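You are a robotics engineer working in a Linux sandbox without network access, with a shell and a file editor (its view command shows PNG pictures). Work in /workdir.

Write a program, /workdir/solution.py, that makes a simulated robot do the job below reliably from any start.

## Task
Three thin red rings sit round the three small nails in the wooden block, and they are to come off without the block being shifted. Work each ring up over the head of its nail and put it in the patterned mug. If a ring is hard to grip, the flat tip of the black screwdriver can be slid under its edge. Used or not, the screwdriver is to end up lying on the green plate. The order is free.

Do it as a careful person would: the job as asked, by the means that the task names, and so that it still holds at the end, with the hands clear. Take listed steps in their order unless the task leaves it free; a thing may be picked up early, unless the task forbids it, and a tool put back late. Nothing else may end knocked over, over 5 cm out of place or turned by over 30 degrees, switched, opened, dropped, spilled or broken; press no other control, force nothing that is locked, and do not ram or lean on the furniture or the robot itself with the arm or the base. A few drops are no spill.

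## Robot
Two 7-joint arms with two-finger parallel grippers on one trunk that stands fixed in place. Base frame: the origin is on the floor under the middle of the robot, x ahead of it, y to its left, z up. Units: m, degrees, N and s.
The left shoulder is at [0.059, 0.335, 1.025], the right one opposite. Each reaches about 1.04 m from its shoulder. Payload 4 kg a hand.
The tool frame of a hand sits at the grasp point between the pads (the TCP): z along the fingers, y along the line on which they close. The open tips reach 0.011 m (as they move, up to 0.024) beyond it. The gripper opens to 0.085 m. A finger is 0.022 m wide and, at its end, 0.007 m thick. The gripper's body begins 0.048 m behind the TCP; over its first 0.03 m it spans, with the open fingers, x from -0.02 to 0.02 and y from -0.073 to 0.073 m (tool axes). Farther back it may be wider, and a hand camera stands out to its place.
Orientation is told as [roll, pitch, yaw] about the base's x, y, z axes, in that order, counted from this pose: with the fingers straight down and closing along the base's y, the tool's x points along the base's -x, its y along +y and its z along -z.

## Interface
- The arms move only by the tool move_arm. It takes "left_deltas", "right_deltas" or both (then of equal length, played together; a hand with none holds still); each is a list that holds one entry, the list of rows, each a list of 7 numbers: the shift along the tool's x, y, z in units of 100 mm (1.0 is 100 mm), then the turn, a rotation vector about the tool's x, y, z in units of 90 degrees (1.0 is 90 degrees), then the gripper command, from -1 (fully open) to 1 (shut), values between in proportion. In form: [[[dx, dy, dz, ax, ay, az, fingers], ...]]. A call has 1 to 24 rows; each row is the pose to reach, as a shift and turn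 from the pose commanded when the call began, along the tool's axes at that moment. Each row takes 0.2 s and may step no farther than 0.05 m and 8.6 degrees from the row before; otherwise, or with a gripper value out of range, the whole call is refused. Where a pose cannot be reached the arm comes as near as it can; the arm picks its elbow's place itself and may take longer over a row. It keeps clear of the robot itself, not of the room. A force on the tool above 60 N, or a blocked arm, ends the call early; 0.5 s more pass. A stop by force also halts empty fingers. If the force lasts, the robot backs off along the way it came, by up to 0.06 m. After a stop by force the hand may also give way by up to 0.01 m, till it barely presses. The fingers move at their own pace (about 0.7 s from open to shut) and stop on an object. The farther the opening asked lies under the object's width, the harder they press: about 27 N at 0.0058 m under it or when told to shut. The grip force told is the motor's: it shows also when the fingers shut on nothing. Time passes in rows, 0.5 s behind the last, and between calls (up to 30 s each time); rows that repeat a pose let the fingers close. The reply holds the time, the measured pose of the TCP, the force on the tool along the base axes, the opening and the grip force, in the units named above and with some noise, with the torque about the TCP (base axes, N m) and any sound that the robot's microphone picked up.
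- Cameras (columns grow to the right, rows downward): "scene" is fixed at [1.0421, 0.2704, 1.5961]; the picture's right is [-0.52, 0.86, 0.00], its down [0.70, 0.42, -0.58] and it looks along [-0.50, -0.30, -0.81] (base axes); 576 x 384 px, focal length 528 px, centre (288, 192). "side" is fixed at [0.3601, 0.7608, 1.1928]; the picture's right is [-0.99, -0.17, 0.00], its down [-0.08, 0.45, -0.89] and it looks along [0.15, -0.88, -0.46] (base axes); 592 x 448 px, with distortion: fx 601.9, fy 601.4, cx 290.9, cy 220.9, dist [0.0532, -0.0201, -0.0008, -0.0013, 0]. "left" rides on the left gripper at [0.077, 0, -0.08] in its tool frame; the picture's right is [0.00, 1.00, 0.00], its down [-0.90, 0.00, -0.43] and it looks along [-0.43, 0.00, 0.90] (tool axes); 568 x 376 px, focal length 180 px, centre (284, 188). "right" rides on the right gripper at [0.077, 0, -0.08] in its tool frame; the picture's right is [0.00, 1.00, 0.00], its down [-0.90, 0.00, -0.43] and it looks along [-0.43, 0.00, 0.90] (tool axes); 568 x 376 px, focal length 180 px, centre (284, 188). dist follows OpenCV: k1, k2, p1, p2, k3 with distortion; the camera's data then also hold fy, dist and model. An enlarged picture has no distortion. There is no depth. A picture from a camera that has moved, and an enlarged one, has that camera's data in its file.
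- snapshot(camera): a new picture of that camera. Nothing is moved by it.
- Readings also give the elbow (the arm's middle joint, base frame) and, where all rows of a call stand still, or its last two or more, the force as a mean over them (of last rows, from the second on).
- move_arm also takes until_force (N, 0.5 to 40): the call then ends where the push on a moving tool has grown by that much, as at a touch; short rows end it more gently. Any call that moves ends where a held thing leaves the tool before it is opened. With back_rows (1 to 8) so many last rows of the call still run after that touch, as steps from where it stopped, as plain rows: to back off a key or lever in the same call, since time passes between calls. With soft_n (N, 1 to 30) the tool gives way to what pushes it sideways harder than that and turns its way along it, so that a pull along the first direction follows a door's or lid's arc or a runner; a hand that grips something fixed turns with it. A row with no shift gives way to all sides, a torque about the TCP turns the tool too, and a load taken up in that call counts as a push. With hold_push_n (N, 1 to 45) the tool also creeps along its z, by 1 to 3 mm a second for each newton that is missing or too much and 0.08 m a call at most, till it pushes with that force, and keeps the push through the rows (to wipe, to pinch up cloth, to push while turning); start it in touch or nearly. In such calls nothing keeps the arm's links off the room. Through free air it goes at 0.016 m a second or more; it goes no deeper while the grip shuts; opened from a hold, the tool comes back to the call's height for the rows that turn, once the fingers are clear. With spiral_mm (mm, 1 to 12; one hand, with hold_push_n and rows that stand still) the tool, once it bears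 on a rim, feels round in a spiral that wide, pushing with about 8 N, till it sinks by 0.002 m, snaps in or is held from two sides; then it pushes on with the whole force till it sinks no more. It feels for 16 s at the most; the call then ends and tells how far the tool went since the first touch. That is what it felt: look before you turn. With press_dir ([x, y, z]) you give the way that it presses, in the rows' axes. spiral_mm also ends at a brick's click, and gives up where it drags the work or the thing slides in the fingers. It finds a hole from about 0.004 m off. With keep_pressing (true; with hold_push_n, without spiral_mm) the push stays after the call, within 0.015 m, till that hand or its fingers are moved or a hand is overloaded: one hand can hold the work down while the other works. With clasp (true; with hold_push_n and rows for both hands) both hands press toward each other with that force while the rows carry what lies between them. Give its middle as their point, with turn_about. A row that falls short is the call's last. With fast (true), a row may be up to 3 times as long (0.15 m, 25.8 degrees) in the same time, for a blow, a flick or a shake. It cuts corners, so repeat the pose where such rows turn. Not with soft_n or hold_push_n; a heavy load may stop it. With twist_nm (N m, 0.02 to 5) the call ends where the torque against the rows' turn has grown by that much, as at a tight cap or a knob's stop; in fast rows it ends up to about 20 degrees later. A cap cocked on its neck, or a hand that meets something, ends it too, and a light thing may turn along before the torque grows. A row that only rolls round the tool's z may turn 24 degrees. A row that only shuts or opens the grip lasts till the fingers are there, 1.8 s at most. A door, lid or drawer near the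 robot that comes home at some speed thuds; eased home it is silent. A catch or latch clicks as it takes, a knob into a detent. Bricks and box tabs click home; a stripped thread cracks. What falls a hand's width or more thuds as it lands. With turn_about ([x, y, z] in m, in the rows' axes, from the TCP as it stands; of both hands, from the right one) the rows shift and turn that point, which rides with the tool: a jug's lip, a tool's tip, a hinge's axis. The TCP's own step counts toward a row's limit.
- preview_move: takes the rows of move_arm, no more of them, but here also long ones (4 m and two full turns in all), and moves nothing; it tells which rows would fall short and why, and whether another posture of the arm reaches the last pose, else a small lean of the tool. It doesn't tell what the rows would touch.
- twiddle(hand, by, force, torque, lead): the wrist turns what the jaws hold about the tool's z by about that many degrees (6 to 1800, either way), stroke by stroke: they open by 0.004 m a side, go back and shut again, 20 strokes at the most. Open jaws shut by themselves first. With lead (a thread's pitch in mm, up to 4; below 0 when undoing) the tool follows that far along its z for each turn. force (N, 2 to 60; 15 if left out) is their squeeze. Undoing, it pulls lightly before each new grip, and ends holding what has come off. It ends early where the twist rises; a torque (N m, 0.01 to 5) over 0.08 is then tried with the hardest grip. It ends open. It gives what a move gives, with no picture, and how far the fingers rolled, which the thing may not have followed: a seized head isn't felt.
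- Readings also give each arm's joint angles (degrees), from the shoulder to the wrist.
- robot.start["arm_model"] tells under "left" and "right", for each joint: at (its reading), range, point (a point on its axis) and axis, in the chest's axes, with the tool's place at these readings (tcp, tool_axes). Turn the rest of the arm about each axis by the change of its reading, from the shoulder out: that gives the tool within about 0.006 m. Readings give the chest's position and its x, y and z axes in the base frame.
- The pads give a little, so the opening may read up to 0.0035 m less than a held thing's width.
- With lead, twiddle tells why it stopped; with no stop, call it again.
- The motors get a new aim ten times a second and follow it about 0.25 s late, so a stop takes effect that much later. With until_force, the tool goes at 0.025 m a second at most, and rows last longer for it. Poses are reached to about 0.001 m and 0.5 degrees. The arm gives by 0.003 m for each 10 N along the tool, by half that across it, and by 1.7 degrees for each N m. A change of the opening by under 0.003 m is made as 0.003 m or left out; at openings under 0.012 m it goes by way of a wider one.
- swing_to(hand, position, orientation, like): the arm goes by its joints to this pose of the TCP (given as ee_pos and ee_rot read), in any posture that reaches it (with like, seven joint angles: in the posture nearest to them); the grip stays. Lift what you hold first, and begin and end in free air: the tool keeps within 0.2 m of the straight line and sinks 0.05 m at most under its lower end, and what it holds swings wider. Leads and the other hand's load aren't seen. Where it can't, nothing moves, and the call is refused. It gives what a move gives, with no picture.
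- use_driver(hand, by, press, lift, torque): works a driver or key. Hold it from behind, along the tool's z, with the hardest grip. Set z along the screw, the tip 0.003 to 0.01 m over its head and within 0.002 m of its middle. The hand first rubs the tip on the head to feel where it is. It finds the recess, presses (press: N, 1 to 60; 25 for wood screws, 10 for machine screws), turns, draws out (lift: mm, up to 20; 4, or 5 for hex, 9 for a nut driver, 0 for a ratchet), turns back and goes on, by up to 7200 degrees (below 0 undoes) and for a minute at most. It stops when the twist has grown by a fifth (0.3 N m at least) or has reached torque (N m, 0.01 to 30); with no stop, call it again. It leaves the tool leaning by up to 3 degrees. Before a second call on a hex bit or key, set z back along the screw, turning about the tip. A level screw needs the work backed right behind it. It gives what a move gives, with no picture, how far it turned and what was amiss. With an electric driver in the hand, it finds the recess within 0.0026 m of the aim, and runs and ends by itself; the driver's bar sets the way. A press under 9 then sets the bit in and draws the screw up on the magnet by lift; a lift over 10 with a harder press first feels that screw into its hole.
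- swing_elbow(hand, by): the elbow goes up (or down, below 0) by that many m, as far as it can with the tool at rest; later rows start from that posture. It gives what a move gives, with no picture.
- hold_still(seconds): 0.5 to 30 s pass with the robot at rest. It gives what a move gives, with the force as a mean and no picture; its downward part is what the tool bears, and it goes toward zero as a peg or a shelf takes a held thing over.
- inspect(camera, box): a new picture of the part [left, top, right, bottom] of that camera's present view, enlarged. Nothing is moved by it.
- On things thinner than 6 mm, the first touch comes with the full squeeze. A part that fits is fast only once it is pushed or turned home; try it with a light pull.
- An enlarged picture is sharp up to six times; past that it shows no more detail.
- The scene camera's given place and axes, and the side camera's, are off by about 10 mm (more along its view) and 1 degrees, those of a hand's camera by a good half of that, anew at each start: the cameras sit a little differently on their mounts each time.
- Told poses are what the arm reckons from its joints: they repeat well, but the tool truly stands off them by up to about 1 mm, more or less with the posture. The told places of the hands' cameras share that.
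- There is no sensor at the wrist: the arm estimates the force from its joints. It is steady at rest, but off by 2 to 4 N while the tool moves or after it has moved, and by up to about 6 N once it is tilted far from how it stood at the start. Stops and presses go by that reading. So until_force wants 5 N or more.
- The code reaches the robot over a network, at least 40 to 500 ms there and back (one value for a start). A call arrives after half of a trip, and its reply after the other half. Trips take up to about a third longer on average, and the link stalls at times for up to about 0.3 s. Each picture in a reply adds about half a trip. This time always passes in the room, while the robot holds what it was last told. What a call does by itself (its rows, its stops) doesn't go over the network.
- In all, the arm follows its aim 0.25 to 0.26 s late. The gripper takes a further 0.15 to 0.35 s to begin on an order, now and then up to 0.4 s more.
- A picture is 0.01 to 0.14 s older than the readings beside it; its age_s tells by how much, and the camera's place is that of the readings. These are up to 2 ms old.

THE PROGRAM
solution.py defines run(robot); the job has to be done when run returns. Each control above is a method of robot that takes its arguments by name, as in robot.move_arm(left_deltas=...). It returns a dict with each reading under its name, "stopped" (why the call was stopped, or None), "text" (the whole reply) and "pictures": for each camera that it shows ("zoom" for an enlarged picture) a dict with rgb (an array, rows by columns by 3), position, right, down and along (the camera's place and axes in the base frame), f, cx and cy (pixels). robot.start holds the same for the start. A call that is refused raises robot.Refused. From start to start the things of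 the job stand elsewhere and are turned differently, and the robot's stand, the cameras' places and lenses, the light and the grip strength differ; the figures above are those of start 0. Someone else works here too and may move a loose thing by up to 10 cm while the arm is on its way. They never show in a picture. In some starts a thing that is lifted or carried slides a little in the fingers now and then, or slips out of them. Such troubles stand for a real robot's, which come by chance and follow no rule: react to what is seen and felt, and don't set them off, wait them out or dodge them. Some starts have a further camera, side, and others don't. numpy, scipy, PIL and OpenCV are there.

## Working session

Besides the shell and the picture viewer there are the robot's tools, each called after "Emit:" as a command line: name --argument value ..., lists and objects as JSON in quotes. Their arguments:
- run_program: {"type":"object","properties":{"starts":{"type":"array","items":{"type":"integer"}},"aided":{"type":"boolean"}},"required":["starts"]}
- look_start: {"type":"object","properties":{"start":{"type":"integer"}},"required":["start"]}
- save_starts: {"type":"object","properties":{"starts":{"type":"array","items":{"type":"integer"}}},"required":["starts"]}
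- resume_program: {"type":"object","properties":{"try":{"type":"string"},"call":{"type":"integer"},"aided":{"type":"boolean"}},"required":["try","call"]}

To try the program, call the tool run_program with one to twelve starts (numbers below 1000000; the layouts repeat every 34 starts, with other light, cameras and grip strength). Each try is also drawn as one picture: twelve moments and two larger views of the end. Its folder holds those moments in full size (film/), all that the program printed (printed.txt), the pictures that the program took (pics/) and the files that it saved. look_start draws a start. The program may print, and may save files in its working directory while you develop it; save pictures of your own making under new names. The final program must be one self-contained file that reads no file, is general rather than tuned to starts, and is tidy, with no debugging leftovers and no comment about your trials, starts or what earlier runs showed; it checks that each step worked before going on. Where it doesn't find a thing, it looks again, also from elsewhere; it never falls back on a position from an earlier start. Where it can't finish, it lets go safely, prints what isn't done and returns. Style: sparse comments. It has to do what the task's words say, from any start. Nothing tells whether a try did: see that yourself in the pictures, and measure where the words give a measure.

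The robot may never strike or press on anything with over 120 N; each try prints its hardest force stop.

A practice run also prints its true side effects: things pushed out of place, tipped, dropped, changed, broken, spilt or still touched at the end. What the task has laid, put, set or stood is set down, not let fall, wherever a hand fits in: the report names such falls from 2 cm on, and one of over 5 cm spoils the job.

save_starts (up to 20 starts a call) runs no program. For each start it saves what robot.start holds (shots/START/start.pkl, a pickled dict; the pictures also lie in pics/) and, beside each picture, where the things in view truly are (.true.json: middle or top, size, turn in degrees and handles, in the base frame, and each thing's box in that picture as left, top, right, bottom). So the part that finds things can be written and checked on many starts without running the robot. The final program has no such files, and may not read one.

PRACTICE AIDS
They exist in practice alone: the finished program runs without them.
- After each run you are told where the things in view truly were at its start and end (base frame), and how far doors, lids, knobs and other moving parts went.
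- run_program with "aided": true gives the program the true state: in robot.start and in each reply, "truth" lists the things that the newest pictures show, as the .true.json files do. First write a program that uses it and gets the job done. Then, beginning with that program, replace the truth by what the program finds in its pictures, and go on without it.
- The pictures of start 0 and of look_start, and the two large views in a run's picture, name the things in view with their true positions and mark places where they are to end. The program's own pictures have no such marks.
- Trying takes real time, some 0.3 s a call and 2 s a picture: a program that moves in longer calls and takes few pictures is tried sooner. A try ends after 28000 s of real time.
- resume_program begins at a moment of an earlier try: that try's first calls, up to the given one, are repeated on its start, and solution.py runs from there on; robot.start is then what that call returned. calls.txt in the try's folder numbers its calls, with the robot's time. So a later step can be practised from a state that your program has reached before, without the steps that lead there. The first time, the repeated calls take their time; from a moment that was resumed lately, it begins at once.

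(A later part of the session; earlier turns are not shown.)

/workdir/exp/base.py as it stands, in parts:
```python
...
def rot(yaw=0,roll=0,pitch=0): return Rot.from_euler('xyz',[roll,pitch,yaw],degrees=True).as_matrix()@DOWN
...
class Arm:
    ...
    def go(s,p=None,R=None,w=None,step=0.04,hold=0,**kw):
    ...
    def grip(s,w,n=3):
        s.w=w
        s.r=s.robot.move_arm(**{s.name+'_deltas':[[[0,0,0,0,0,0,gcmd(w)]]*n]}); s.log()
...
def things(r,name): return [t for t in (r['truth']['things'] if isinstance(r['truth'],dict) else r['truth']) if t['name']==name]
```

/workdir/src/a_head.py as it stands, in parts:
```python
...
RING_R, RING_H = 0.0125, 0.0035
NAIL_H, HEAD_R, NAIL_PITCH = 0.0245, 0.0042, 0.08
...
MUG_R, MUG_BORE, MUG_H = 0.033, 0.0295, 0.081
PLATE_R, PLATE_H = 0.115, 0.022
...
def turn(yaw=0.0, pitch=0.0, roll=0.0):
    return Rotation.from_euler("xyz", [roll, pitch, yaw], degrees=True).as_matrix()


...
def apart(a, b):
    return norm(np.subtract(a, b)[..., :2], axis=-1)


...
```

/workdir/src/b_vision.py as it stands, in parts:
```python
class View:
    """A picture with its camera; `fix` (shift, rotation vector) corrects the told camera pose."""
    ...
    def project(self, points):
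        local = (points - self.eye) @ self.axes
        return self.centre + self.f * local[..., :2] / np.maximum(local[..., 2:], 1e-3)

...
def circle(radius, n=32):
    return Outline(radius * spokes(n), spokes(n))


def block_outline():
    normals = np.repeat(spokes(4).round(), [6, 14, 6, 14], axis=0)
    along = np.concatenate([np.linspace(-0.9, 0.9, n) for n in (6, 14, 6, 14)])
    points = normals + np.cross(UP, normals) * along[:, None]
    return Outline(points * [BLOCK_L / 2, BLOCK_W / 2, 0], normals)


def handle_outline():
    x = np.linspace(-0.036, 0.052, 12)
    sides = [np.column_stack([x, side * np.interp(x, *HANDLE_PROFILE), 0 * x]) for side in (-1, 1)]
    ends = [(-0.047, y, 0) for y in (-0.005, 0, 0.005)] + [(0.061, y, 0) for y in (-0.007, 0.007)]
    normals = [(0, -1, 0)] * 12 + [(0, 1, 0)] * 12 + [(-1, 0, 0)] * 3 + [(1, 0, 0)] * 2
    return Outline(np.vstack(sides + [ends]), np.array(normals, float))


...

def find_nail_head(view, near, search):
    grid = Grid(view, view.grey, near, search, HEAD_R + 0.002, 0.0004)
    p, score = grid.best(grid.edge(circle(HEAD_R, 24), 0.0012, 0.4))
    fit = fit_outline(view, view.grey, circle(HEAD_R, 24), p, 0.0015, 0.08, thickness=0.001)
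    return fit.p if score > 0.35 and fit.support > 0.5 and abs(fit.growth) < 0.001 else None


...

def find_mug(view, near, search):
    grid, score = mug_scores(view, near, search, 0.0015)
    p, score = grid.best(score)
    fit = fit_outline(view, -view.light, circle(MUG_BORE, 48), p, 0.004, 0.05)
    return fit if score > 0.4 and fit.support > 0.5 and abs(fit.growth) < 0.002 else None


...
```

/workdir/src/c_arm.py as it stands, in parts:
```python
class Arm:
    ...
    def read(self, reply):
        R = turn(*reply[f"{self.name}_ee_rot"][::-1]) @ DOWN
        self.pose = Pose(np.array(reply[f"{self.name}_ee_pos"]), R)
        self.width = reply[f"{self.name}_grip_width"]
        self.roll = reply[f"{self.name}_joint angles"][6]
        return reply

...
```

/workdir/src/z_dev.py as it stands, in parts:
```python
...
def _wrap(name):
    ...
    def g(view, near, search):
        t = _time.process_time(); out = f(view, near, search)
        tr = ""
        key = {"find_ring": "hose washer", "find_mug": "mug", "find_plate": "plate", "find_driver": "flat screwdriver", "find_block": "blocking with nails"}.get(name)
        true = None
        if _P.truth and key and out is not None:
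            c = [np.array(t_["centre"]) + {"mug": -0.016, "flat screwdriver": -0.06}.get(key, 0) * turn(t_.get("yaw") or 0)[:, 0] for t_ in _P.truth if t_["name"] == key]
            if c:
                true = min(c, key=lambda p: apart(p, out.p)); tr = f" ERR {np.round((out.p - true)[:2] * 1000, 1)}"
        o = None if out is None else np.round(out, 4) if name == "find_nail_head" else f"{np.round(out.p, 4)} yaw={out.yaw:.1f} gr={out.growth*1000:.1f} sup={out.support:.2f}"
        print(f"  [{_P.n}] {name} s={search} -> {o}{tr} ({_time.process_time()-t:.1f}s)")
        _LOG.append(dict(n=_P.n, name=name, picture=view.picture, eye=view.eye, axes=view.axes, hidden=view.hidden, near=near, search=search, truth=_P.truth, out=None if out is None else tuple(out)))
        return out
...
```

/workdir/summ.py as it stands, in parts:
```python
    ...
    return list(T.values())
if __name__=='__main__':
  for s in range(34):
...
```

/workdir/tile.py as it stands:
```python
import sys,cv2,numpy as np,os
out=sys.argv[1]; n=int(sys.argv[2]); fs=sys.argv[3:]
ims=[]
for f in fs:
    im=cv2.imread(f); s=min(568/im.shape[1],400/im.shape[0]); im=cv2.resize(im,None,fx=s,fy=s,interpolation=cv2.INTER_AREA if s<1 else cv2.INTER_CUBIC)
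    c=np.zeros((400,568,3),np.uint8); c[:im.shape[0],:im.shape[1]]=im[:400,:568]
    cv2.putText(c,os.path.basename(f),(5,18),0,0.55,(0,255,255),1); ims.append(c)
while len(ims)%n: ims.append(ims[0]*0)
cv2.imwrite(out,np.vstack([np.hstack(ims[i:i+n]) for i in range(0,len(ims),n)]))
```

```bash
cd /workdir && sed -n 1,125p runs/009_start0/printed.txt | cut -c1-210
```

```text
park ['left']
  [4] t=3.6 l rows=6 g=None p=[0.3888, 0.3353, 1.0423] r=[-0.2, 0.1, 34.4] F=[1.0, -0.2, 1.1] w=0.0853 f=0.0 j7=145.5
calibrate []
  [5] preview ['stopped', 'text', 'every row is in reach', 'truth', 'pictures'] 'every row is in reach'
  vantage: [0.6043 0.0482 0.9472] stance [-40.   0.   0.] (0.3s)
  [6] t=7.1 r rows=8 g=None p=[0.6053, 0.0481, 0.9468] r=[0.0, 0.0, -40.0] F=[-0.8, -0.6, 0.1] w=0.0853 f=0.0 j7=98.2
  [8] preview  'every row is in reach'
  vantage: [0.5862 0.0861 0.8778] stance [-40.   8. -16.] (0.4s)
  [9] t=9.2 r rows=5 g=None p=[0.5857, 0.0865, 0.8777] r=[-7.3, -16.5, -39.0] F=[0.1, 0.8, 0.7] w=0.0853 f=0.0 j7=89.6
  [11] preview  'every row is in reach'
  vantage: [0.5229 0.0157 0.8778] stance [-100.   16.    8.] (0.3s)
  [12] t=12.6 r rows=10 g=None p=[0.5232, 0.0151, 0.8776] r=[14.3, 10.6, -98.8] F=[-2.2, 0.1, -0.3] w=0.0853 f=0.1 j7=28.3
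  [14] preview  'every row is in reach'
  vantage: [0.5428 0.0428 0.8778] stance [-180.   -8.   16.] (0.3s)
  [15] t=16.1 r rows=12 g=None p=[0.5428, 0.0432, 0.8775] r=[-16.0, -7.8, -178.8] F=[-0.1, 0.3, -0.6] w=0.0853 f=0.0 j7=-22.2
  [16] find_ring s=0.03 -> [0.6256 0.0231 0.7478] yaw=-0.0 gr=-1.0 sup=0.97 ERR [-3.4  2.1] (0.0s)
  [16] find_ring s=0.03 -> [0.5697 0.079  0.7478] yaw=-0.0 gr=-0.5 sup=0.88 ERR [-3.3  1. ] (0.0s)
  [16] find_ring s=0.03 -> [0.5135 0.1355 0.7478] yaw=-0.0 gr=-0.3 sup=1.00 ERR [-2.5  1.5] (0.0s)
  [16] find_ring s=0.03 -> [0.6281 0.024  0.7478] yaw=-0.0 gr=-0.7 sup=0.85 ERR [-0.9  3. ] (0.0s)
  [16] find_ring s=0.03 -> [0.5719 0.0804 0.7478] yaw=0.0 gr=-0.3 sup=1.00 ERR [-1.1  2.4] (0.0s)
  [16] find_ring s=0.03 -> [0.5154 0.1373 0.7478] yaw=-0.0 gr=-0.3 sup=1.00 ERR [-0.6  3.3] (0.0s)
  [16] find_ring s=0.03 -> [0.6307 0.0217 0.7478] yaw=-0.0 gr=-0.1 sup=1.00 ERR [1.7 0.7] (0.0s)
  [16] find_ring s=0.03 -> [0.5743 0.0793 0.7478] yaw=-0.0 gr=-0.3 sup=0.85 ERR [1.3 1.3] (0.0s)
  [16] find_ring s=0.03 -> [0.518  0.1368 0.7478] yaw=-0.0 gr=-0.7 sup=0.97 ERR [2.  2.8] (0.0s)
  mount 9 [0.2 0.7 0.7] [-0.36  0.15  0.14] rings [[0.6285, 0.0213, 0.748], [0.5721, 0.0781, 0.748], [0.5159, 0.135, 0.748]] miss 0.69
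  [16] find_ring s=0.005 -> [0.6283 0.022  0.748 ] yaw=-0.0 gr=-0.9 sup=1.00 ERR [-0.7  1. ] (0.0s)
  [16] find_ring s=0.005 -> [0.5719 0.0783 0.748 ] yaw=-0.0 gr=-0.5 sup=0.88 ERR [-1.1  0.3] (0.0s)
  [16] find_ring s=0.005 -> [0.5157 0.1347 0.748 ] yaw=-0.0 gr=-0.3 sup=1.00 ERR [-0.3  0.7] (0.0s)
  [16] find_ring s=0.005 -> [0.6285 0.0214 0.748 ] yaw=-0.0 gr=-0.7 sup=0.85 ERR [-0.5  0.4] (0.0s)
  [16] find_ring s=0.005 -> [0.5723 0.0779 0.748 ] yaw=0.0 gr=-0.3 sup=1.00 ERR [-0.7 -0.1] (0.0s)
  [16] find_ring s=0.005 -> [0.5161 0.1347 0.748 ] yaw=-0.0 gr=-0.3 sup=1.00 ERR [0.1 0.7] (0.0s)
  [16] find_ring s=0.005 -> [0.6285 0.0209 0.748 ] yaw=-0.0 gr=-0.1 sup=1.00 ERR [-0.5 -0.1] (0.0s)
  [16] find_ring s=0.005 -> [0.5721 0.0783 0.748 ] yaw=-0.0 gr=-0.3 sup=0.85 ERR [-0.9  0.3] (0.0s)
  [16] find_ring s=0.005 -> [0.5156 0.1358 0.748 ] yaw=-0.0 gr=-0.7 sup=0.97 ERR [-0.4  1.8] (0.0s)
  mount 9 [0.2 0.8 0.7] [-0.35  0.16  0.13] rings [[0.6285, 0.0213, 0.748], [0.5721, 0.0782, 0.748], [0.5159, 0.135, 0.748]] miss 0.7
locate ['screwdriver']
  [17] preview  'every row is in reach'
  vantage: [0.4034 0.0261 0.9473] stance [-120.    0.    0.] (0.4s)
  [18] t=19.8 r rows=11 g=None p=[0.4031, 0.0265, 0.9477] r=[0.1, 0.4, -119.9] F=[0.4, 1.2, 0.5] w=0.0853 f=0.0 j7=8.6
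  [19] find_driver s=0.02 -> [0.4265 0.0696 0.6731] yaw=322.7 gr=-0.6 sup=0.93 ERR [-1.6  0.5] (0.3s)
  [20] find_plate s=0.02 -> [ 0.7592 -0.1847  0.6793] yaw=0.0 gr=-0.3 sup=0.92 ERR [-5.8  0.3] (0.0s)
pick_driver []
  [21] t=23.0 r rows=3 g=None p=[0.4026, 0.0261, 0.9477] r=[0.0, 0.3, -120.0] F=[0.2, 1.1, -0.1] w=0.0461 f=0.1 j7=8.5
  [22] preview  'every row is in reach'
  driver_plan: [0.4257 0.0686 0.6856] stance [143.   4.   5.] (0.4s)
  [23] t=27.6 r rows=18 g=None p=[0.4168, 0.0568, 0.8238] r=[-5.6, 0.0, 142.9] F=[-1.6, 0.9, -1.1] w=0.0464 f=0.0 j7=-75.9
  [24] find_block s=0.02 -> None (0.1s)
  [25] find_block s=0.13 -> None (0.2s)
  [26] find_driver s=0.02 -> None (0.3s)
  [27] find_driver s=0.13 -> [0.415  0.0517 0.6731] yaw=325.5 gr=-0.5 sup=0.52 ERR [-13.1 -17.4] (0.5s)
  [28] preview  'every row is in reach'
  driver_plan: [0.415  0.0517 0.6825] stance [146.   0.   0.] (0.3s)
  [29] t=30.4 r rows=1 g=None p=[0.4156, 0.0516, 0.8253] r=[-0.2, 0.1, 145.3] F=[-0.3, 1.8, 0.2] w=0.0464 f=0.1 j7=-75.1
  [30] t=35.6 r rows=23 g=8 p=[0.4144, 0.0516, 0.7098] r=[-0.1, 0.1, 145.3] F=[-0.9, 1.1, 1.2] w=0.0461 f=0.1 j7=-73.5
  [31] t=37.0 r rows=4 g=8 p=[0.4151, 0.0561, 0.7078] r=[-0.8, -0.4, 145.9] F=[-1.0, 1.2, 2.2] w=0.0472 f=0.6 j7=-72.6 STOP stopped in row 4 (right hand): the force on the tool changed by as much as was asked; 
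Setback: the fingers met something on the way to the handle.
recover []
  [32] t=38.8 r rows=6 g=None p=[0.4154, 0.0541, 0.8235] r=[-0.6, -0.2, 145.9] F=[0.0, 1.1, -0.2] w=0.0464 f=0.1 j7=-74.1
locate ['screwdriver']
  [33] preview  'every row is in reach'
  vantage: [0.3805 0.0228 0.9473] stance [-140.    0.    0.] (0.4s)
  [34] t=42.8 r rows=15 g=None p=[0.3815, 0.0229, 0.947] r=[0.0, 0.0, -140.0] F=[-0.3, 1.2, -0.1] w=0.0464 f=0.0 j7=-11.1
  [35] find_driver s=0.02 -> [0.4265 0.0698 0.6731] yaw=322.8 gr=-0.6 sup=0.93 ERR [-1.6  0.7] (0.3s)
  [36] find_plate s=0.02 -> [ 0.7595 -0.1844  0.6793] yaw=-0.0 gr=-0.2 sup=0.45 ERR [-5.5  0.6] (0.0s)
pick_driver []
  [37] t=44.5 r rows=3 g=None p=[0.3812, 0.023, 0.9465] r=[0.0, 0.0, -140.1] F=[-0.4, 1.1, -0.2] w=0.0464 f=0.1 j7=-11.2
  [38] preview  'every row is in reach'
  driver_plan: [0.4257 0.0688 0.6856] stance [143.   4.   5.] (0.4s)
  [39] t=48.8 r rows=16 g=None p=[0.417, 0.0572, 0.8242] r=[-5.8, 0.0, 143.0] F=[-0.4, 0.4, -0.3] w=0.0464 f=0.1 j7=-76.2
  [40] find_block s=0.02 -> None (0.2s)
  [41] find_block s=0.13 -> None (0.2s)
  [42] find_driver s=0.02 -> [0.4236 0.0735 0.6731] yaw=322.2 gr=-0.2 sup=0.97 ERR [-4.5  4.4] (0.3s)
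  [43] preview  'every row is in reach'
  driver_plan: [0.4228 0.0724 0.6856] stance [142.   4.   5.] (0.3s)
  [44] t=51.0 r rows=1 g=None p=[0.4133, 0.0602, 0.8246] r=[-6.2, 0.2, 142.1] F=[-0.1, -0.1, -1.1] w=0.0464 f=0.0 j7=-77.6
  [45] t=56.2 r rows=23 g=8 p=[0.4207, 0.0709, 0.7125] r=[-5.8, 0.0, 142.2] F=[-1.3, 0.6, 0.8] w=0.0464 f=0.0 j7=-75.6
  [46] t=57.5 r rows=4 g=8 p=[0.4217, 0.0716, 0.6934] r=[-6.0, -0.4, 142.2] F=[-0.8, 0.4, 0.4] w=0.0461 f=0.0 j7=-74.8
  [47] t=59.1 r rows=5 g=6 p=[0.4228, 0.0731, 0.6843] r=[-6.3, 0.2, 142.2] F=[-1.5, 0.4, 0.2] w=0.0461 f=0.1 j7=-75.2
  [48] t=60.7 r rows=3 g=None p=[0.4232, 0.0729, 0.6854] r=[-6.3, 0.2, 142.1] F=[-1.4, 0.3, -0.2] w=0.0338 f=26.3 j7=-75.2
  [49] t=62.5 r rows=6 g=None p=[0.4206, 0.0696, 0.725] r=[-6.3, 0.3, 142.2] F=[-0.5, 0.4, 0.0] w=0.0281 f=1.5 j7=-75.5
lay_driver []
  [50] preview  'every row is in reach'
  plate_plan: [ 0.7115 -0.1844  0.7126] stance [180.   0.   0.] (0.9s)
  [51] t=63.8 r rows=17 g=None p=[0.4206, 0.0694, 0.7245] r=[-6.3, 0.2, 142.2] F=[-0.6, 0.3, 0.1] w=0.0 f=20.6 j7=-75.5 STOP stopped in row 1 (right hand): the held thing left the tool; the commanded pose is no
Setback: the right arm stopped: stopped in row 1 (right hand): the held thing left the tool; the commanded pose is now the measured one.
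recover []
  [52] t=65.6 r rows=6 g=None p=[0.4129, 0.0604, 0.8249] r=[-6.3, 0.2, 142.2] F=[-0.7, 1.1, -1.1] w=0.0 f=19.7 j7=-76.9
locate ['screwdriver']
  [53] preview  'every row is in reach'
  vantage: [0.4011 0.0345 0.9473] stance [-120.    0.    0.] (0.4s)
  [54] t=69.5 r rows=14 g=None p=[0.4016, 0.0343, 0.9469] r=[0.1, 0.1, -119.8] F=[-1.1, 0.1, -1.3] w=0.0 f=20.1 j7=5.9
  [55] find_driver s=0.02 -> [0.4218 0.0712 0.6731] yaw=325.5 gr=0.1 sup=0.79 ERR [-1.9 -1.5] (0.3s)
  [56] find_plate s=0.02 -> [ 0.7594 -0.1847  0.6793] yaw=0.0 gr=-0.3 sup=0.90 ERR [-5.6  0.3] (0.0s)
pick_driver []
  [57] t=71.8 r rows=3 g=None p=[0.4017, 0.0346, 0.9464] r=[0.1, 0.1, -120.0] F=[-0.8, 0.3, -1.0] w=0.0457 f=0.2 j7=5.8
  [58] preview  'every row is in reach'
  driver_plan: [0.421  0.0701 0.6856] stance [145.   3.   5.] (0.4s)
  [59] t=75.6 r rows=14 g=None p=[0.4122, 0.0584, 0.8238] r=[-5.9, 0.0, 145.3] F=[-1.4, 2.6, -0.3] w=0.0457 f=0.0 j7=-73.9
  [60] find_block s=0.02 -> None (0.1s)
  [61] find_block s=0.13 -> None (0.2s)
  [62] find_driver s=0.02 -> [0.4175 0.0766 0.6731] yaw=324.2 gr=0.2 sup=0.90 ERR [-6.2  3.9] (0.3s)
  [63] preview  'every row is in reach'
  driver_plan: [0.4168 0.0755 0.6856] stance [144.   4.   5.] (0.3s)
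  [64] t=77.8 r rows=1 g=None p=[0.409, 0.0637, 0.8254] r=[-5.9, 0.0, 144.4] F=[-1.0, 0.2, 0.4] w=0.0457 f=0.0 j7=-75.5
  [65] t=83.0 r rows=23 g=8 p=[0.4145, 0.0731, 0.7126] r=[-5.9, 0.0, 144.4] F=[0.1, 1.0, 0.8] w=0.0457 f=0.0 j7=-73.5
  [66] t=84.4 r rows=4 g=8 p=[0.4166, 0.0751, 0.6936] r=[-5.9, 0.0, 143.9] F=[-1.5, 0.5, 1.5] w=0.0457 f=0.1 j7=-73.6
  [67] t=86.2 r rows=5 g=6 p=[0.4167, 0.0752, 0.684] r=[-6.3, 0.1, 144.4] F=[-0.9, 2.1, -0.2] w=0.0457 f=0.0 j7=-73.0
  [68] t=87.8 r rows=3 g=None p=[0.4167, 0.0754, 0.6841] r=[-6.3, 0.1, 144.4] F=[-0.6, 1.9, -0.2] w=0.0331 f=26.4 j7=-73.0
  [69] t=89.3 r rows=5 g=None p=[0.414, 0.0722, 0.7242] r=[-6.3, 0.1, 144.4] F=[-0.8, 0.2, -2.3] w=0.0331 f=26.4 j7=-73.4
lay_driver []
  [70] preview  'every row is in reach'
  plate_plan: [ 0.7114 -0.1847  0.7114] stance [180.   0.   0.] (0.9s)
  [71] t=92.2 r rows=17 g=None p=[0.5169, -0.0161, 0.7292] r=[-4.0, 0.6, 156.8] F=[-1.3, 1.5, -0.8] w=0.0 f=22.0 j7=-52.0 STOP stopped in row 7 (right hand): the held thing left the tool; the commanded pose is 
Setback: the right arm stopped: stopped in row 7 (right hand): the held thing left the tool; the commanded pose is now the measured one.
recover []
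  [72] t=93.8 r rows=5 g=None p=[0.5132, -0.022, 0.8249] r=[-4.1, 0.8, 156.6] F=[-0.3, -0.1, -0.7] w=0.0 f=21.6 j7=-52.6
park ['right']
  [73] t=98.2 r rows=15 g=None p=[0.3928, -0.3357, 1.0421] r=[0.0, -0.1, 123.1] F=[-0.3, 0.8, -1.6] w=0.0 f=22.1 j7=-53.9
calibrate []
  [74] preview  'every row is in reach'
  vantage: [0.6145 0.0935 0.9473] stance [20.  0.  0.] (0.4s)
  [75] t=101.7 l rows=12 g=None p=[0.6136, 0.0929, 0.9469] r=[0.1, 0.2, 20.0] F=[0.1, -0.5, -2.0] w=0.0853 f=0.0 j7=128.1
  [77] preview  'every row is in reach'
  vantage: [0.6151 0.1099 0.8787] stance [20.  0. -8.] (0.4s)
  [78] t=103.5 l rows=2 g=None p=[0.6154, 0.11, 0.8794] r=[-7.5, 2.7, 19.7] F=[2.0, -0.1, 1.0] w=0.0853 f=0.1 j7=132.8
```

```bash
cd /workdir && ls runs/009_start0/pics | grep png | tr '\n' ' '; cd runs/009_start0/pics; python ../../../tile.py ../../../v/m1.png 3 019_zoom.png 024_zoom.png 026_zoom.png 027_zoom.png 042_zoom.png 062_zoom.png
```

```text
000_left.png 000_right.png 000_scene.png 000_side.png 001_left.png 002_right.png 003_scene.png 008_zoom.png 011_zoom.png 015_zoom.png 018_zoom.png 022_zoom.png 023_zoom.png 028_zoom.png 029_zoom.png 030_zoom.png 031_zoom.png 041_zoom.png 042_zoom.png 047_zoom.png 048_zoom.png 049_zoom.png 065_zoom.png 066_zoom.png 071_zoom.png 072_zoom.png 073_zoom.png 090_zoom.png 094_zoom.png 097_zoom.png 101_zoom.png 105_zoom.png 114_zoom.png 121_zoom.png 134_zoom.png 142_zoom.png 148_zoom.png 161_zoom.png 169_zoom.png 176_zoom.png [ WARN:0@0.024] global loadsave.cpp:275 findDecoder imread_('019_zoom.png'): can't open/read file: check file path/integrity
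Traceback (most recent call last):
  File "/workdir/runs/009_start0/pics/../../../tile.py", line 5, in <module>
    im=cv2.imread(f); s=min(568/im.shape[1],400/im.shape[0]); im=cv2.resize(im,None,fx=s,fy=s,interpolation=cv2.INTER_AREA if s<1 else cv2.INTER_CUBIC)
                                ^^^^^^^^
AttributeError: 'NoneType' object has no attribute 'shape'
```

View /workdir/v/m1.png

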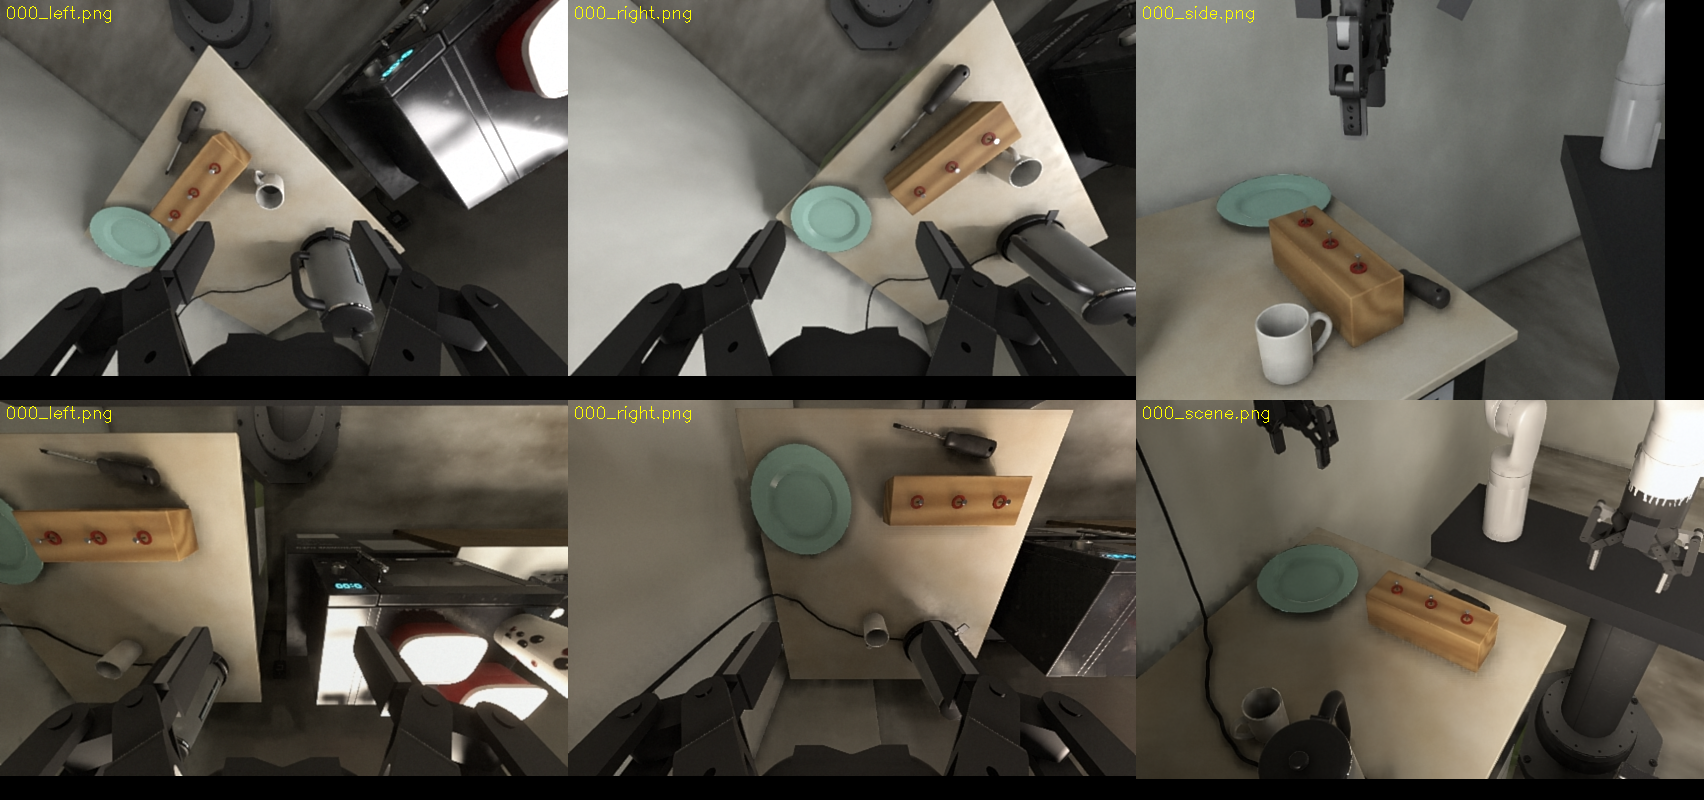

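```bash
cd /workdir && cat > fv.py <<'EOF'
import sys,pickle,glob
exec(open('/workdir/src/a_head.py').read()+open('/workdir/src/b_vision.py').read())
KEY={"find_ring":"hose washer","find_mug":"mug","find_plate":"plate","find_driver":"flat screwdriver","find_block":"blocking with nails"}
def load(run):
    return pickle.load(open(sorted(glob.glob(f'/workdir/runs/{run}*'))[-1]+'/finds.pkl','rb'))
def view_of(e):
    v=View(e['picture']); v.eye,v.axes,v.hidden=e['eye'],e['axes'],e['hidden']; return v
def true_of(e,near=None):
    key=KEY.get(e['name'])
    if not e['truth'] or not key: return None
    c=[(np.array(t['centre'])+{"mug":-0.016,"flat screwdriver":-0.06}.get(key,0)*turn(t.get('yaw') or 0)[:,0],t.get('yaw')) for t in e['truth'] if t['name']==key]
    return min(c,key=lambda p:apart(p[0],e['near'] if near is None else near)) if c else None
OUT={"find_ring":circle(RING_R),"find_mug":circle(MUG_BORE),"find_plate":circle(PLATE_R,60),"find_driver":handle_outline(),"find_block":block_outline(),"find_nail_head":circle(HEAD_R,12)}
def draw(e,out,label=''):
    v=view_of(e); im=np.ascontiguousarray(e['picture']['rgb'][:,:,::-1])
    im=np.clip(255*(im/255.)**0.75,0,255).astype(np.uint8)
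    cs=cv2.findContours(v.hidden,cv2.RETR_LIST,cv2.CHAIN_APPROX_SIMPLE)[0]; cv2.drawContours(im,cs,-1,(255,128,0),1)
    if out is not None:
        p,yaw=(np.array(out),0) if e['name']=='find_nail_head' else (out[0],out[1])
        for u in v.project(OUT[e['name']].points@turn(yaw).T+p): cv2.circle(im,tuple(int(round(a)) for a in u),1,(0,255,0),-1)
    cv2.drawMarker(im,tuple(int(a) for a in np.clip(v.project(e['near']),-1e4,1e4)),(0,255,255),cv2.MARKER_CROSS,8)
    s=min(480/im.shape[1],380/im.shape[0],1); im=cv2.resize(im,None,fx=s,fy=s,interpolation=cv2.INTER_AREA)
    c=np.zeros((380,480,3),np.uint8); c[:im.shape[0],:im.shape[1]]=im[:380,:480]
    cv2.putText(c,f"{label} {e['n']} {e['name'][5:]} {e['search']}",(3,14),0,0.5,(0,255,255),1); return c
def sheet(ims,name='/workdir/v/fv.png',n=4):
    n=min(n,len(ims))
    while len(ims)%n: ims.append(ims[0]*0)
    cv2.imwrite(name,np.vstack([np.hstack(ims[i:i+n]) for i in range(0,len(ims),n)]))
if __name__=='__main__':
    ims=[]
    for a in sys.argv[1:]:
        if not a.isdigit(): L=load(a); run=a; continue
        ims+=[draw(e,e['out'],run) for e in L if e['n']==int(a)][:2]
    sheet(ims)
EOF
python fv.py 009_ 19 24 26 27 42 62 144
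```

```text
(no output)
```

View /workdir/v/fv.png

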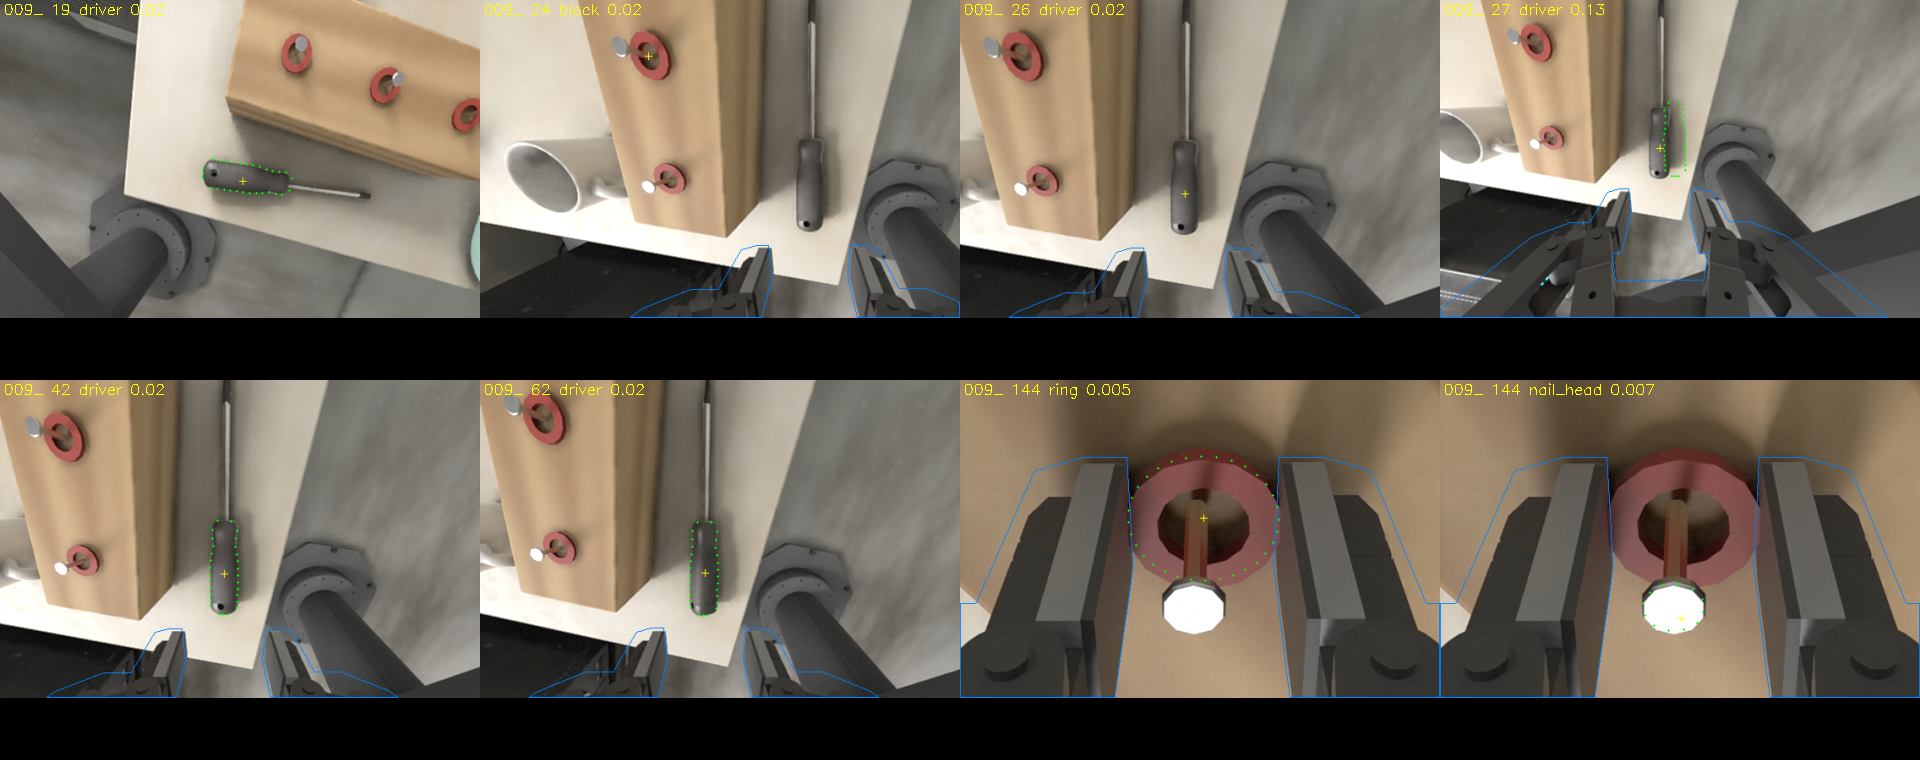

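```bash
cd /workdir && sed -n 128,175p runs/009_start0/printed.txt | cut -c1-200; ls runs/009_start0/film; grep -n "SD\|right \[" runs/006_start0/printed.txt | cut -c1-230 | head -30
```

```text
  [81] t=106.4 l rows=9 g=None p=[0.5423, 0.139, 0.878] r=[-17.4, 5.0, 79.1] F=[1.1, 0.1, -0.3] w=0.0853 f=0.1 j7=77.8
  [83] preview  'every row is in reach'
  vantage: [0.5117 0.0537 0.8787] stance [160.   8.  16.] (0.4s)
  [84] t=110.2 l rows=13 g=None p=[0.512, 0.0541, 0.8793] r=[-17.8, 2.0, 159.7] F=[-0.3, 3.0, -0.3] w=0.0853 f=0.1 j7=-12.7
  [85] find_ring s=0.03 -> [0.5153 0.1318 0.7487] yaw=-0.0 gr=-0.3 sup=1.00 ERR [-0.7 -3.2] (0.0s)
  [85] find_ring s=0.03 -> [0.5727 0.0758 0.7487] yaw=-0.0 gr=-0.3 sup=1.00 ERR [ 0.7 -2.2] (0.0s)
  [85] find_ring s=0.03 -> [0.6307 0.0195 0.7487] yaw=-0.0 gr=-0.5 sup=0.85 ERR [ 1.7 -2.5] (0.0s)
  [85] find_ring s=0.03 -> [0.5177 0.1327 0.7487] yaw=-0.0 gr=-0.2 sup=0.95 ERR [ 1.7 -2.3] (0.0s)
  [85] find_ring s=0.03 -> [0.5755 0.0764 0.7487] yaw=0.0 gr=-0.2 sup=0.90 ERR [ 3.5 -1.6] (0.0s)
  [85] find_ring s=0.03 -> [0.6329 0.0204 0.7487] yaw=-0.0 gr=-0.5 sup=0.90 ERR [ 3.9 -1.6] (0.0s)
  [85] find_ring s=0.03 -> [0.5176 0.1364 0.7487] yaw=-0.0 gr=-0.4 sup=0.90 ERR [1.6 1.4] (0.0s)
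  [85] find_ring s=0.03 -> [0.5756 0.0797 0.7487] yaw=0.0 gr=-0.2 sup=0.88 ERR [3.6 1.7] (0.0s)
  [85] find_ring s=0.03 -> [0.6331 0.0236 0.7487] yaw=0.0 gr=-0.2 sup=0.93 ERR [4.1 1.6] (0.0s)
  mount 9 [1.5 2.5 1. ] [ 0.31  0.19 -0.05] rings [[0.5159, 0.1343, 0.7485], [0.5735, 0.0782, 0.7485], [0.6311, 0.0223, 0.7485]] miss 0.14
  [85] find_ring s=0.005 -> [0.5159 0.1342 0.7485] yaw=-0.0 gr=-0.3 sup=1.00 ERR [-0.1 -0.8] (0.0s)
  [85] find_ring s=0.005 -> [0.5733 0.0783 0.7485] yaw=-0.0 gr=-0.3 sup=1.00 ERR [1.3 0.3] (0.0s)
  [85] find_ring s=0.005 -> [0.6312 0.0222 0.7485] yaw=-0.0 gr=-0.5 sup=0.85 ERR [2.2 0.2] (0.0s)
  [85] find_ring s=0.005 -> [0.5159 0.1343 0.7485] yaw=-0.0 gr=-0.2 sup=0.95 ERR [-0.1 -0.7] (0.0s)
  [85] find_ring s=0.005 -> [0.5736 0.0781 0.7485] yaw=0.0 gr=-0.3 sup=0.90 ERR [1.6 0.1] (0.0s)
  [85] find_ring s=0.005 -> [0.6309 0.0223 0.7485] yaw=-0.0 gr=-0.6 sup=0.90 ERR [1.9 0.3] (0.0s)
  [85] find_ring s=0.005 -> [0.5158 0.1344 0.7485] yaw=0.0 gr=-0.4 sup=0.90 ERR [-0.2 -0.6] (0.0s)
  [85] find_ring s=0.005 -> [0.5736 0.0781 0.7485] yaw=-0.0 gr=-0.2 sup=0.88 ERR [1.6 0.1] (0.0s)
  [85] find_ring s=0.005 -> [0.6311 0.0222 0.7485] yaw=0.0 gr=-0.2 sup=0.93 ERR [2.1 0.2] (0.0s)
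  mount 9 [1.4 2.5 1. ] [ 0.32  0.19 -0.05] rings [[0.5159, 0.1343, 0.7485], [0.5735, 0.0782, 0.7485], [0.6311, 0.0223, 0.7485]] miss 0.14
pick_ring []
  [86] t=112.7 l rows=3 g=None p=[0.512, 0.0542, 0.8782] r=[-17.8, 2.0, 159.7] F=[-1.4, 3.0, -0.3] w=0.0364 f=0.1 j7=-12.7
  [87] preview  'every row is in reach'
  ring_plan: [0.5159 0.1343 0.7779] stance [180.   0.   0.] (0.2s)
  [88] t=114.9 l rows=6 g=None p=[0.5155, 0.1343, 0.8256] r=[0.0, -0.1, 179.9] F=[-1.5, 0.1, 1.5] w=0.0364 f=0.0 j7=-4.1
  [89] find_ring s=0.015 -> [0.517  0.1342 0.7485] yaw=-0.0 gr=-0.0 sup=0.88 ERR [ 1.  -0.8] (0.0s)
  [90] preview  'every row is in reach'
  ring_plan: [0.517  0.1342 0.7779] stance [180.   0.   0.] (0.2s)
  [91] t=116.1 l rows=1 g=None p=[0.5176, 0.1338, 0.8127] r=[0.0, 0.0, 179.9] F=[-0.7, 0.4, 0.2] w=0.0364 f=0.1 j7=-3.7
  [92] t=118.1 l rows=7 g=8 p=[0.5175, 0.1347, 0.7776] r=[0.0, 0.0, -179.6] F=[-1.1, -0.2, 2.2] w=0.0364 f=0.0 j7=-2.7
  [93] t=120.0 l rows=9 g=5 p=[0.5164, 0.1347, 0.7698] r=[0.1, 0.0, -179.9] F=[0.8, 0.7, 2.9] w=0.0364 f=0.0 j7=-2.2 STOP stopped in row 7 (left hand): the force on the tool changed by as much as was 
  [94] t=120.7 l rows=1 g=None p=[0.5165, 0.1344, 0.771] r=[0.1, 0.0, -179.9] F=[-0.1, 0.9, 1.7] w=0.0364 f=0.0 j7=-2.2
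  [95] t=122.3 l rows=3 g=None p=[0.5165, 0.1344, 0.771] r=[0.1, 0.0, -179.9] F=[-0.1, 0.9, 1.6] w=0.0248 f=15.5 j7=-2.2
  [96] find_ring s=0.005 -> [0.5162 0.1335 0.7485] yaw=0.0 gr=0.1 sup=0.62 ERR [ 0.2 -0.5] (0.0s)
  [96] find_nail_head s=0.007 -> [0.5184 0.1339 0.7713] (0.0s)
  [97] t=124.0 l rows=5 g=None p=[0.5192, 0.1352, 0.7777] r=[0.1, 0.0, -179.9] F=[-1.0, 0.8, -1.4] w=0.0248 f=15.5 j7=-2.5
  [98] t=126.6 l rows=10 g=6 p=[0.5186, 0.1342, 0.8052] r=[0.1, 0.0, -179.9] F=[0.1, 0.1, -1.8] w=0.0248 f=15.8 j7=-3.9
drop_ring []
  [99] t=127.4 l rows=1 g=None p=[0.5183, 0.1342, 0.8252] r=[0.1, 0.0, -179.9] F=[0.1, 0.1, -1.0] w=0.0248 f=15.5 j7=-4.8
  [100] preview  'every row is in reach'
  mug_plan: [0.5899 0.2451 0.7768] stance [120.   0.   0.] (1.1s)
  [101] t=130.9 l rows=9 g=None p=[0.5782, 0.2664, 0.8244] r=[-0.2, -0.2, 120.2] F=[-0.9, -0.3, -0.2] w=0.0248 f=15.4 j7=58.5
  [102] find_mug s=0.02 -> [0.5908 0.2469 0.7388] yaw=0.0 gr=1.5 sup=0.60 ERR [0.  1.3] (0.0s)
  [103] preview  'every row is in reach'
00_0s.png
01_13s.png
02_28s.png
03_49s.png
04_69s.png
05_83s.png
06_103s.png
07_116s.png
08_138s.png
09_162s.png
10_182s.png
11_210s.png
12:30.8 right [0.735, -0.1845, 0.8198] [-0.2, -0.3, -135.2] F [-0.6, 1.3, -0.7] w 0.0 21.9 None []
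13:32.1 right [0.7656, -0.1858, 0.7121] [-0.1, -0.1, -135.0] F [-0.4, 0.5, -0.5] w 0.0 22.2 None []
15:36.9 right [0.7659, -0.1847, 0.6868] [0.0, 0.0, -135.0] F [-1.2, 1.5, 2.0] w 0.0 20.0 stopped in row 21 (right hand): the force on the tool changed by as much as was asked; the commanded pose now lies on the row's line, as far 
16:37.7 right [0.7635, -0.1856, 0.7178] [-0.1, -0.1, -135.0] F [-1.1, 0.6, -1.3] w 0.0 21.6 None []
17:38.6 right [0.7303, -0.1494, 0.7136] [0.1, -0.1, -135.1] F [-0.1, 0.7, -0.4] w 0.0 21.8 None []
19:43.7 right [0.7312, -0.1495, 0.687] [0.0, 0.0, -135.0] F [-0.4, 1.1, 1.1] w 0.0 17.0 stopped in row 23 (right hand): the force on the tool changed by as much as was asked; the commanded pose now lies on the row's line, as far a
20:44.5 right [0.7282, -0.1497, 0.7178] [-0.1, -0.1, -135.1] F [-0.5, 0.5, -0.6] w 0.0 22.2 None []
21:45.3 right [0.7234, -0.1428, 0.714] [0.0, 0.0, -135.0] F [-0.1, 0.7, -1.0] w 0.0 21.5 None []
23:49.5 right [0.7234, -0.1423, 0.6913] [0.0, 0.0, -135.0] F [-0.7, 1.4, 1.4] w 0.0 21.4 stopped in row 18 (right hand): the force on the tool changed by as much as was asked; the commanded pose now lies on the row's line, as far 
24:50.4 right [0.7227, -0.1425, 0.7199] [0.0, 0.1, -135.1] F [-1.3, 0.7, 0.9] w 0.0 21.8 None []
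25:51.1 right [0.7161, -0.1377, 0.7116] [0.0, 0.0, -135.0] F [-0.3, 0.3, -0.5] w 0.0 21.7 None []
27:54.9 right [0.7171, -0.1368, 0.6945] [0.0, 0.0, -135.0] F [0.8, 1.2, 2.6] w 0.0 22.0 stopped in row 16 (right hand): the force on the tool changed by as much as was asked; the commanded pose now lies on the row's line, as far a
28:55.8 right [0.7172, -0.1365, 0.7202] [0.0, 0.1, -135.0] F [-0.5, 1.1, -0.3] w 0.0 22.1 None []
29:56.5 right [0.7107, -0.1316, 0.7122] [0.0, 0.0, -135.1] F [0.3, 0.3, 0.9] w 0.0 21.5 None []
31:60.9 right [0.7113, -0.1306, 0.6897] [0.0, -0.1, -135.1] F [-0.1, 1.4, 2.0] w 0.0 21.7 stopped in row 19 (right hand): the force on the tool changed by as much as was asked; the commanded pose now lies on the row's line, as far
32:61.8 right [0.7113, -0.1325, 0.7197] [0.0, 0.0, -135.1] F [-1.6, 0.0, 0.4] w 0.0 21.5 None []
33:62.5 right [0.7017, -0.121, 0.7121] [0.1, 0.0, -135.0] F [-1.5, 0.8, 0.4] w 0.0 21.5 None []
35:66.9 right [0.7014, -0.1208, 0.6904] [0.0, 0.0, -135.1] F [-1.6, 0.2, 3.8] w 0.0 18.4 stopped in row 19 (right hand): the force on the tool changed by as much as was asked; the commanded pose now lies on the row's line, as far 
36:67.8 right [0.7008, -0.1215, 0.719] [0.0, 0.0, -135.0] F [-0.4, 0.8, -1.2] w 0.0 21.6 None []
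37:68.7 right [0.6873, -0.1078, 0.7123] [0.0, 0.0, -135.0] F [-0.8, 0.6, 0.4] w 0.0 21.9 None []
39:73.1 right [0.6874, -0.1068, 0.6888] [0.0, 0.0, -135.1] F [0.4, 0.7, 3.1] w 0.0 21.9 stopped in row 19 (right hand): the force on the tool changed by as much as was asked; the commanded pose now lies on the row's line, as far a
40:74.0 right [0.6874, -0.1073, 0.7196] [0.0, 0.0, -135.1] F [-0.7, 0.5, 0.6] w 0.0 22.2 None []
41:75.6 right [0.5991, -0.1003, 0.8804] [0.2, 0.0, -99.7] F [-1.0, 3.0, -0.8] w 0.05 0.1 None []
42:77.4 right [0.5071, 0.0731, 0.8225] [0.2, -0.1, -127.4] F [0.5, 0.1, -0.4] w 0.05 0.1 None []
43:78.5 right [0.4402, -0.0145, 0.8243] [0.0, 0.2, -127.3] F [-0.9, 1.7, -0.5] w 0.05 0.2 None []
45:81.7 right [0.442, 0.0585, 0.8017] [-0.3, 0.2, -36.9] F [-0.9, 0.2, 0.1] w 0.05 0.1 None []
47:83.1 right [0.421, 0.0301, 0.8034] [15.1, -0.3, -37.0] F [-1.6, 0.3, -0.7] w 0.0472 0.0 None []
48:84.2 right [0.4341, 0.0485, 0.7212] [14.9, -0.2, -37.0] F [-1.6, 0.7, 0.7] w 0.0472 0.0 None []
49:87.2 right [0.4401, 0.0544, 0.6879] [14.9, -0.2, -37.0] F [-1.8, -0.5, 1.2] w 0.0472 0.1 None []
50:89.0 right [0.4405, 0.0546, 0.6886] [15.0, -0.3, -37.0] F [-1.7, 0.2, 0.9] w 0.0331 26.6 None []
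```

```bash
cd /workdir && cat > exp/e4.py <<'EOF'
def sd(robot):
    r=robot.snapshot(camera='right')
    t=things(r,'flat screwdriver')[0]; return t
def run(robot):
    L=Arm(robot,'left');A=Arm(robot,'right')
    Arm.log=lambda s:None
    L.go([0.40,0.33,1.04])
    t=things(robot.start,'flat screwdriver')[0]
    b=np.array(things(robot.start,'blocking with nails')[0]['centre'])
    for k,(off,deep) in enumerate([(0,.0125),(-0.007,.0125),(0.007,.0125),(-0.014,.0125),(0.014,.0125),(0,0.005),(-0.007,.0125),(0,.0125)]):
        c=np.array(t['centre']);yaw=t['yaw'];a=np.radians(yaw);u=np.array([np.cos(a),np.sin(a),0])
        g=c-u*(0.06-off); g[2]=0.6738
        if yaw>60: yaw-=180; u=-u
        R=Rot.from_rotvec(u*np.radians(6)).as_matrix()@rot(yaw)
        A.go(g-R[:,2]*0.14,R,0.046)
        A.go(g-R[:,2]*0.05,R)
        A.go(g-R[:,2]*(0.0234-deep),R,step=0.003,until_force=6)
        A.grip(0.0,3); p0=A.p; o=[(A.r['right_grip_width'],A.r['right_finger_force'])]
        A.go(p0-R[:,2]*0.03,step=0.008); o.append((A.r['right_grip_width'],A.r['stopped']))
        t1=sd(robot)
        for d in (0.06,0,0.06,0):
            A.go(p0-R[:,2]*0.03+u*d,step=0.025,hold=4); o.append((A.r['right_grip_width'],A.r['stopped'] and 'STOP'))
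        t2=sd(robot)
        A.go(p0,step=0.003,until_force=6); A.grip(0.046); A.go(p0-R[:,2]*0.14); 
        print(k,off,deep,A.r['time'],p0,o,'\n   ',t['centre'],t['yaw'],t1['centre'],t1['tilt'],t1['foot_top_z'],t2['centre'],t2['tilt'],t2['foot_top_z'])
        t=sd(robot)
EOF
cat exp/base.py exp/e4.py > solution.py
```

```text
(no output)
```

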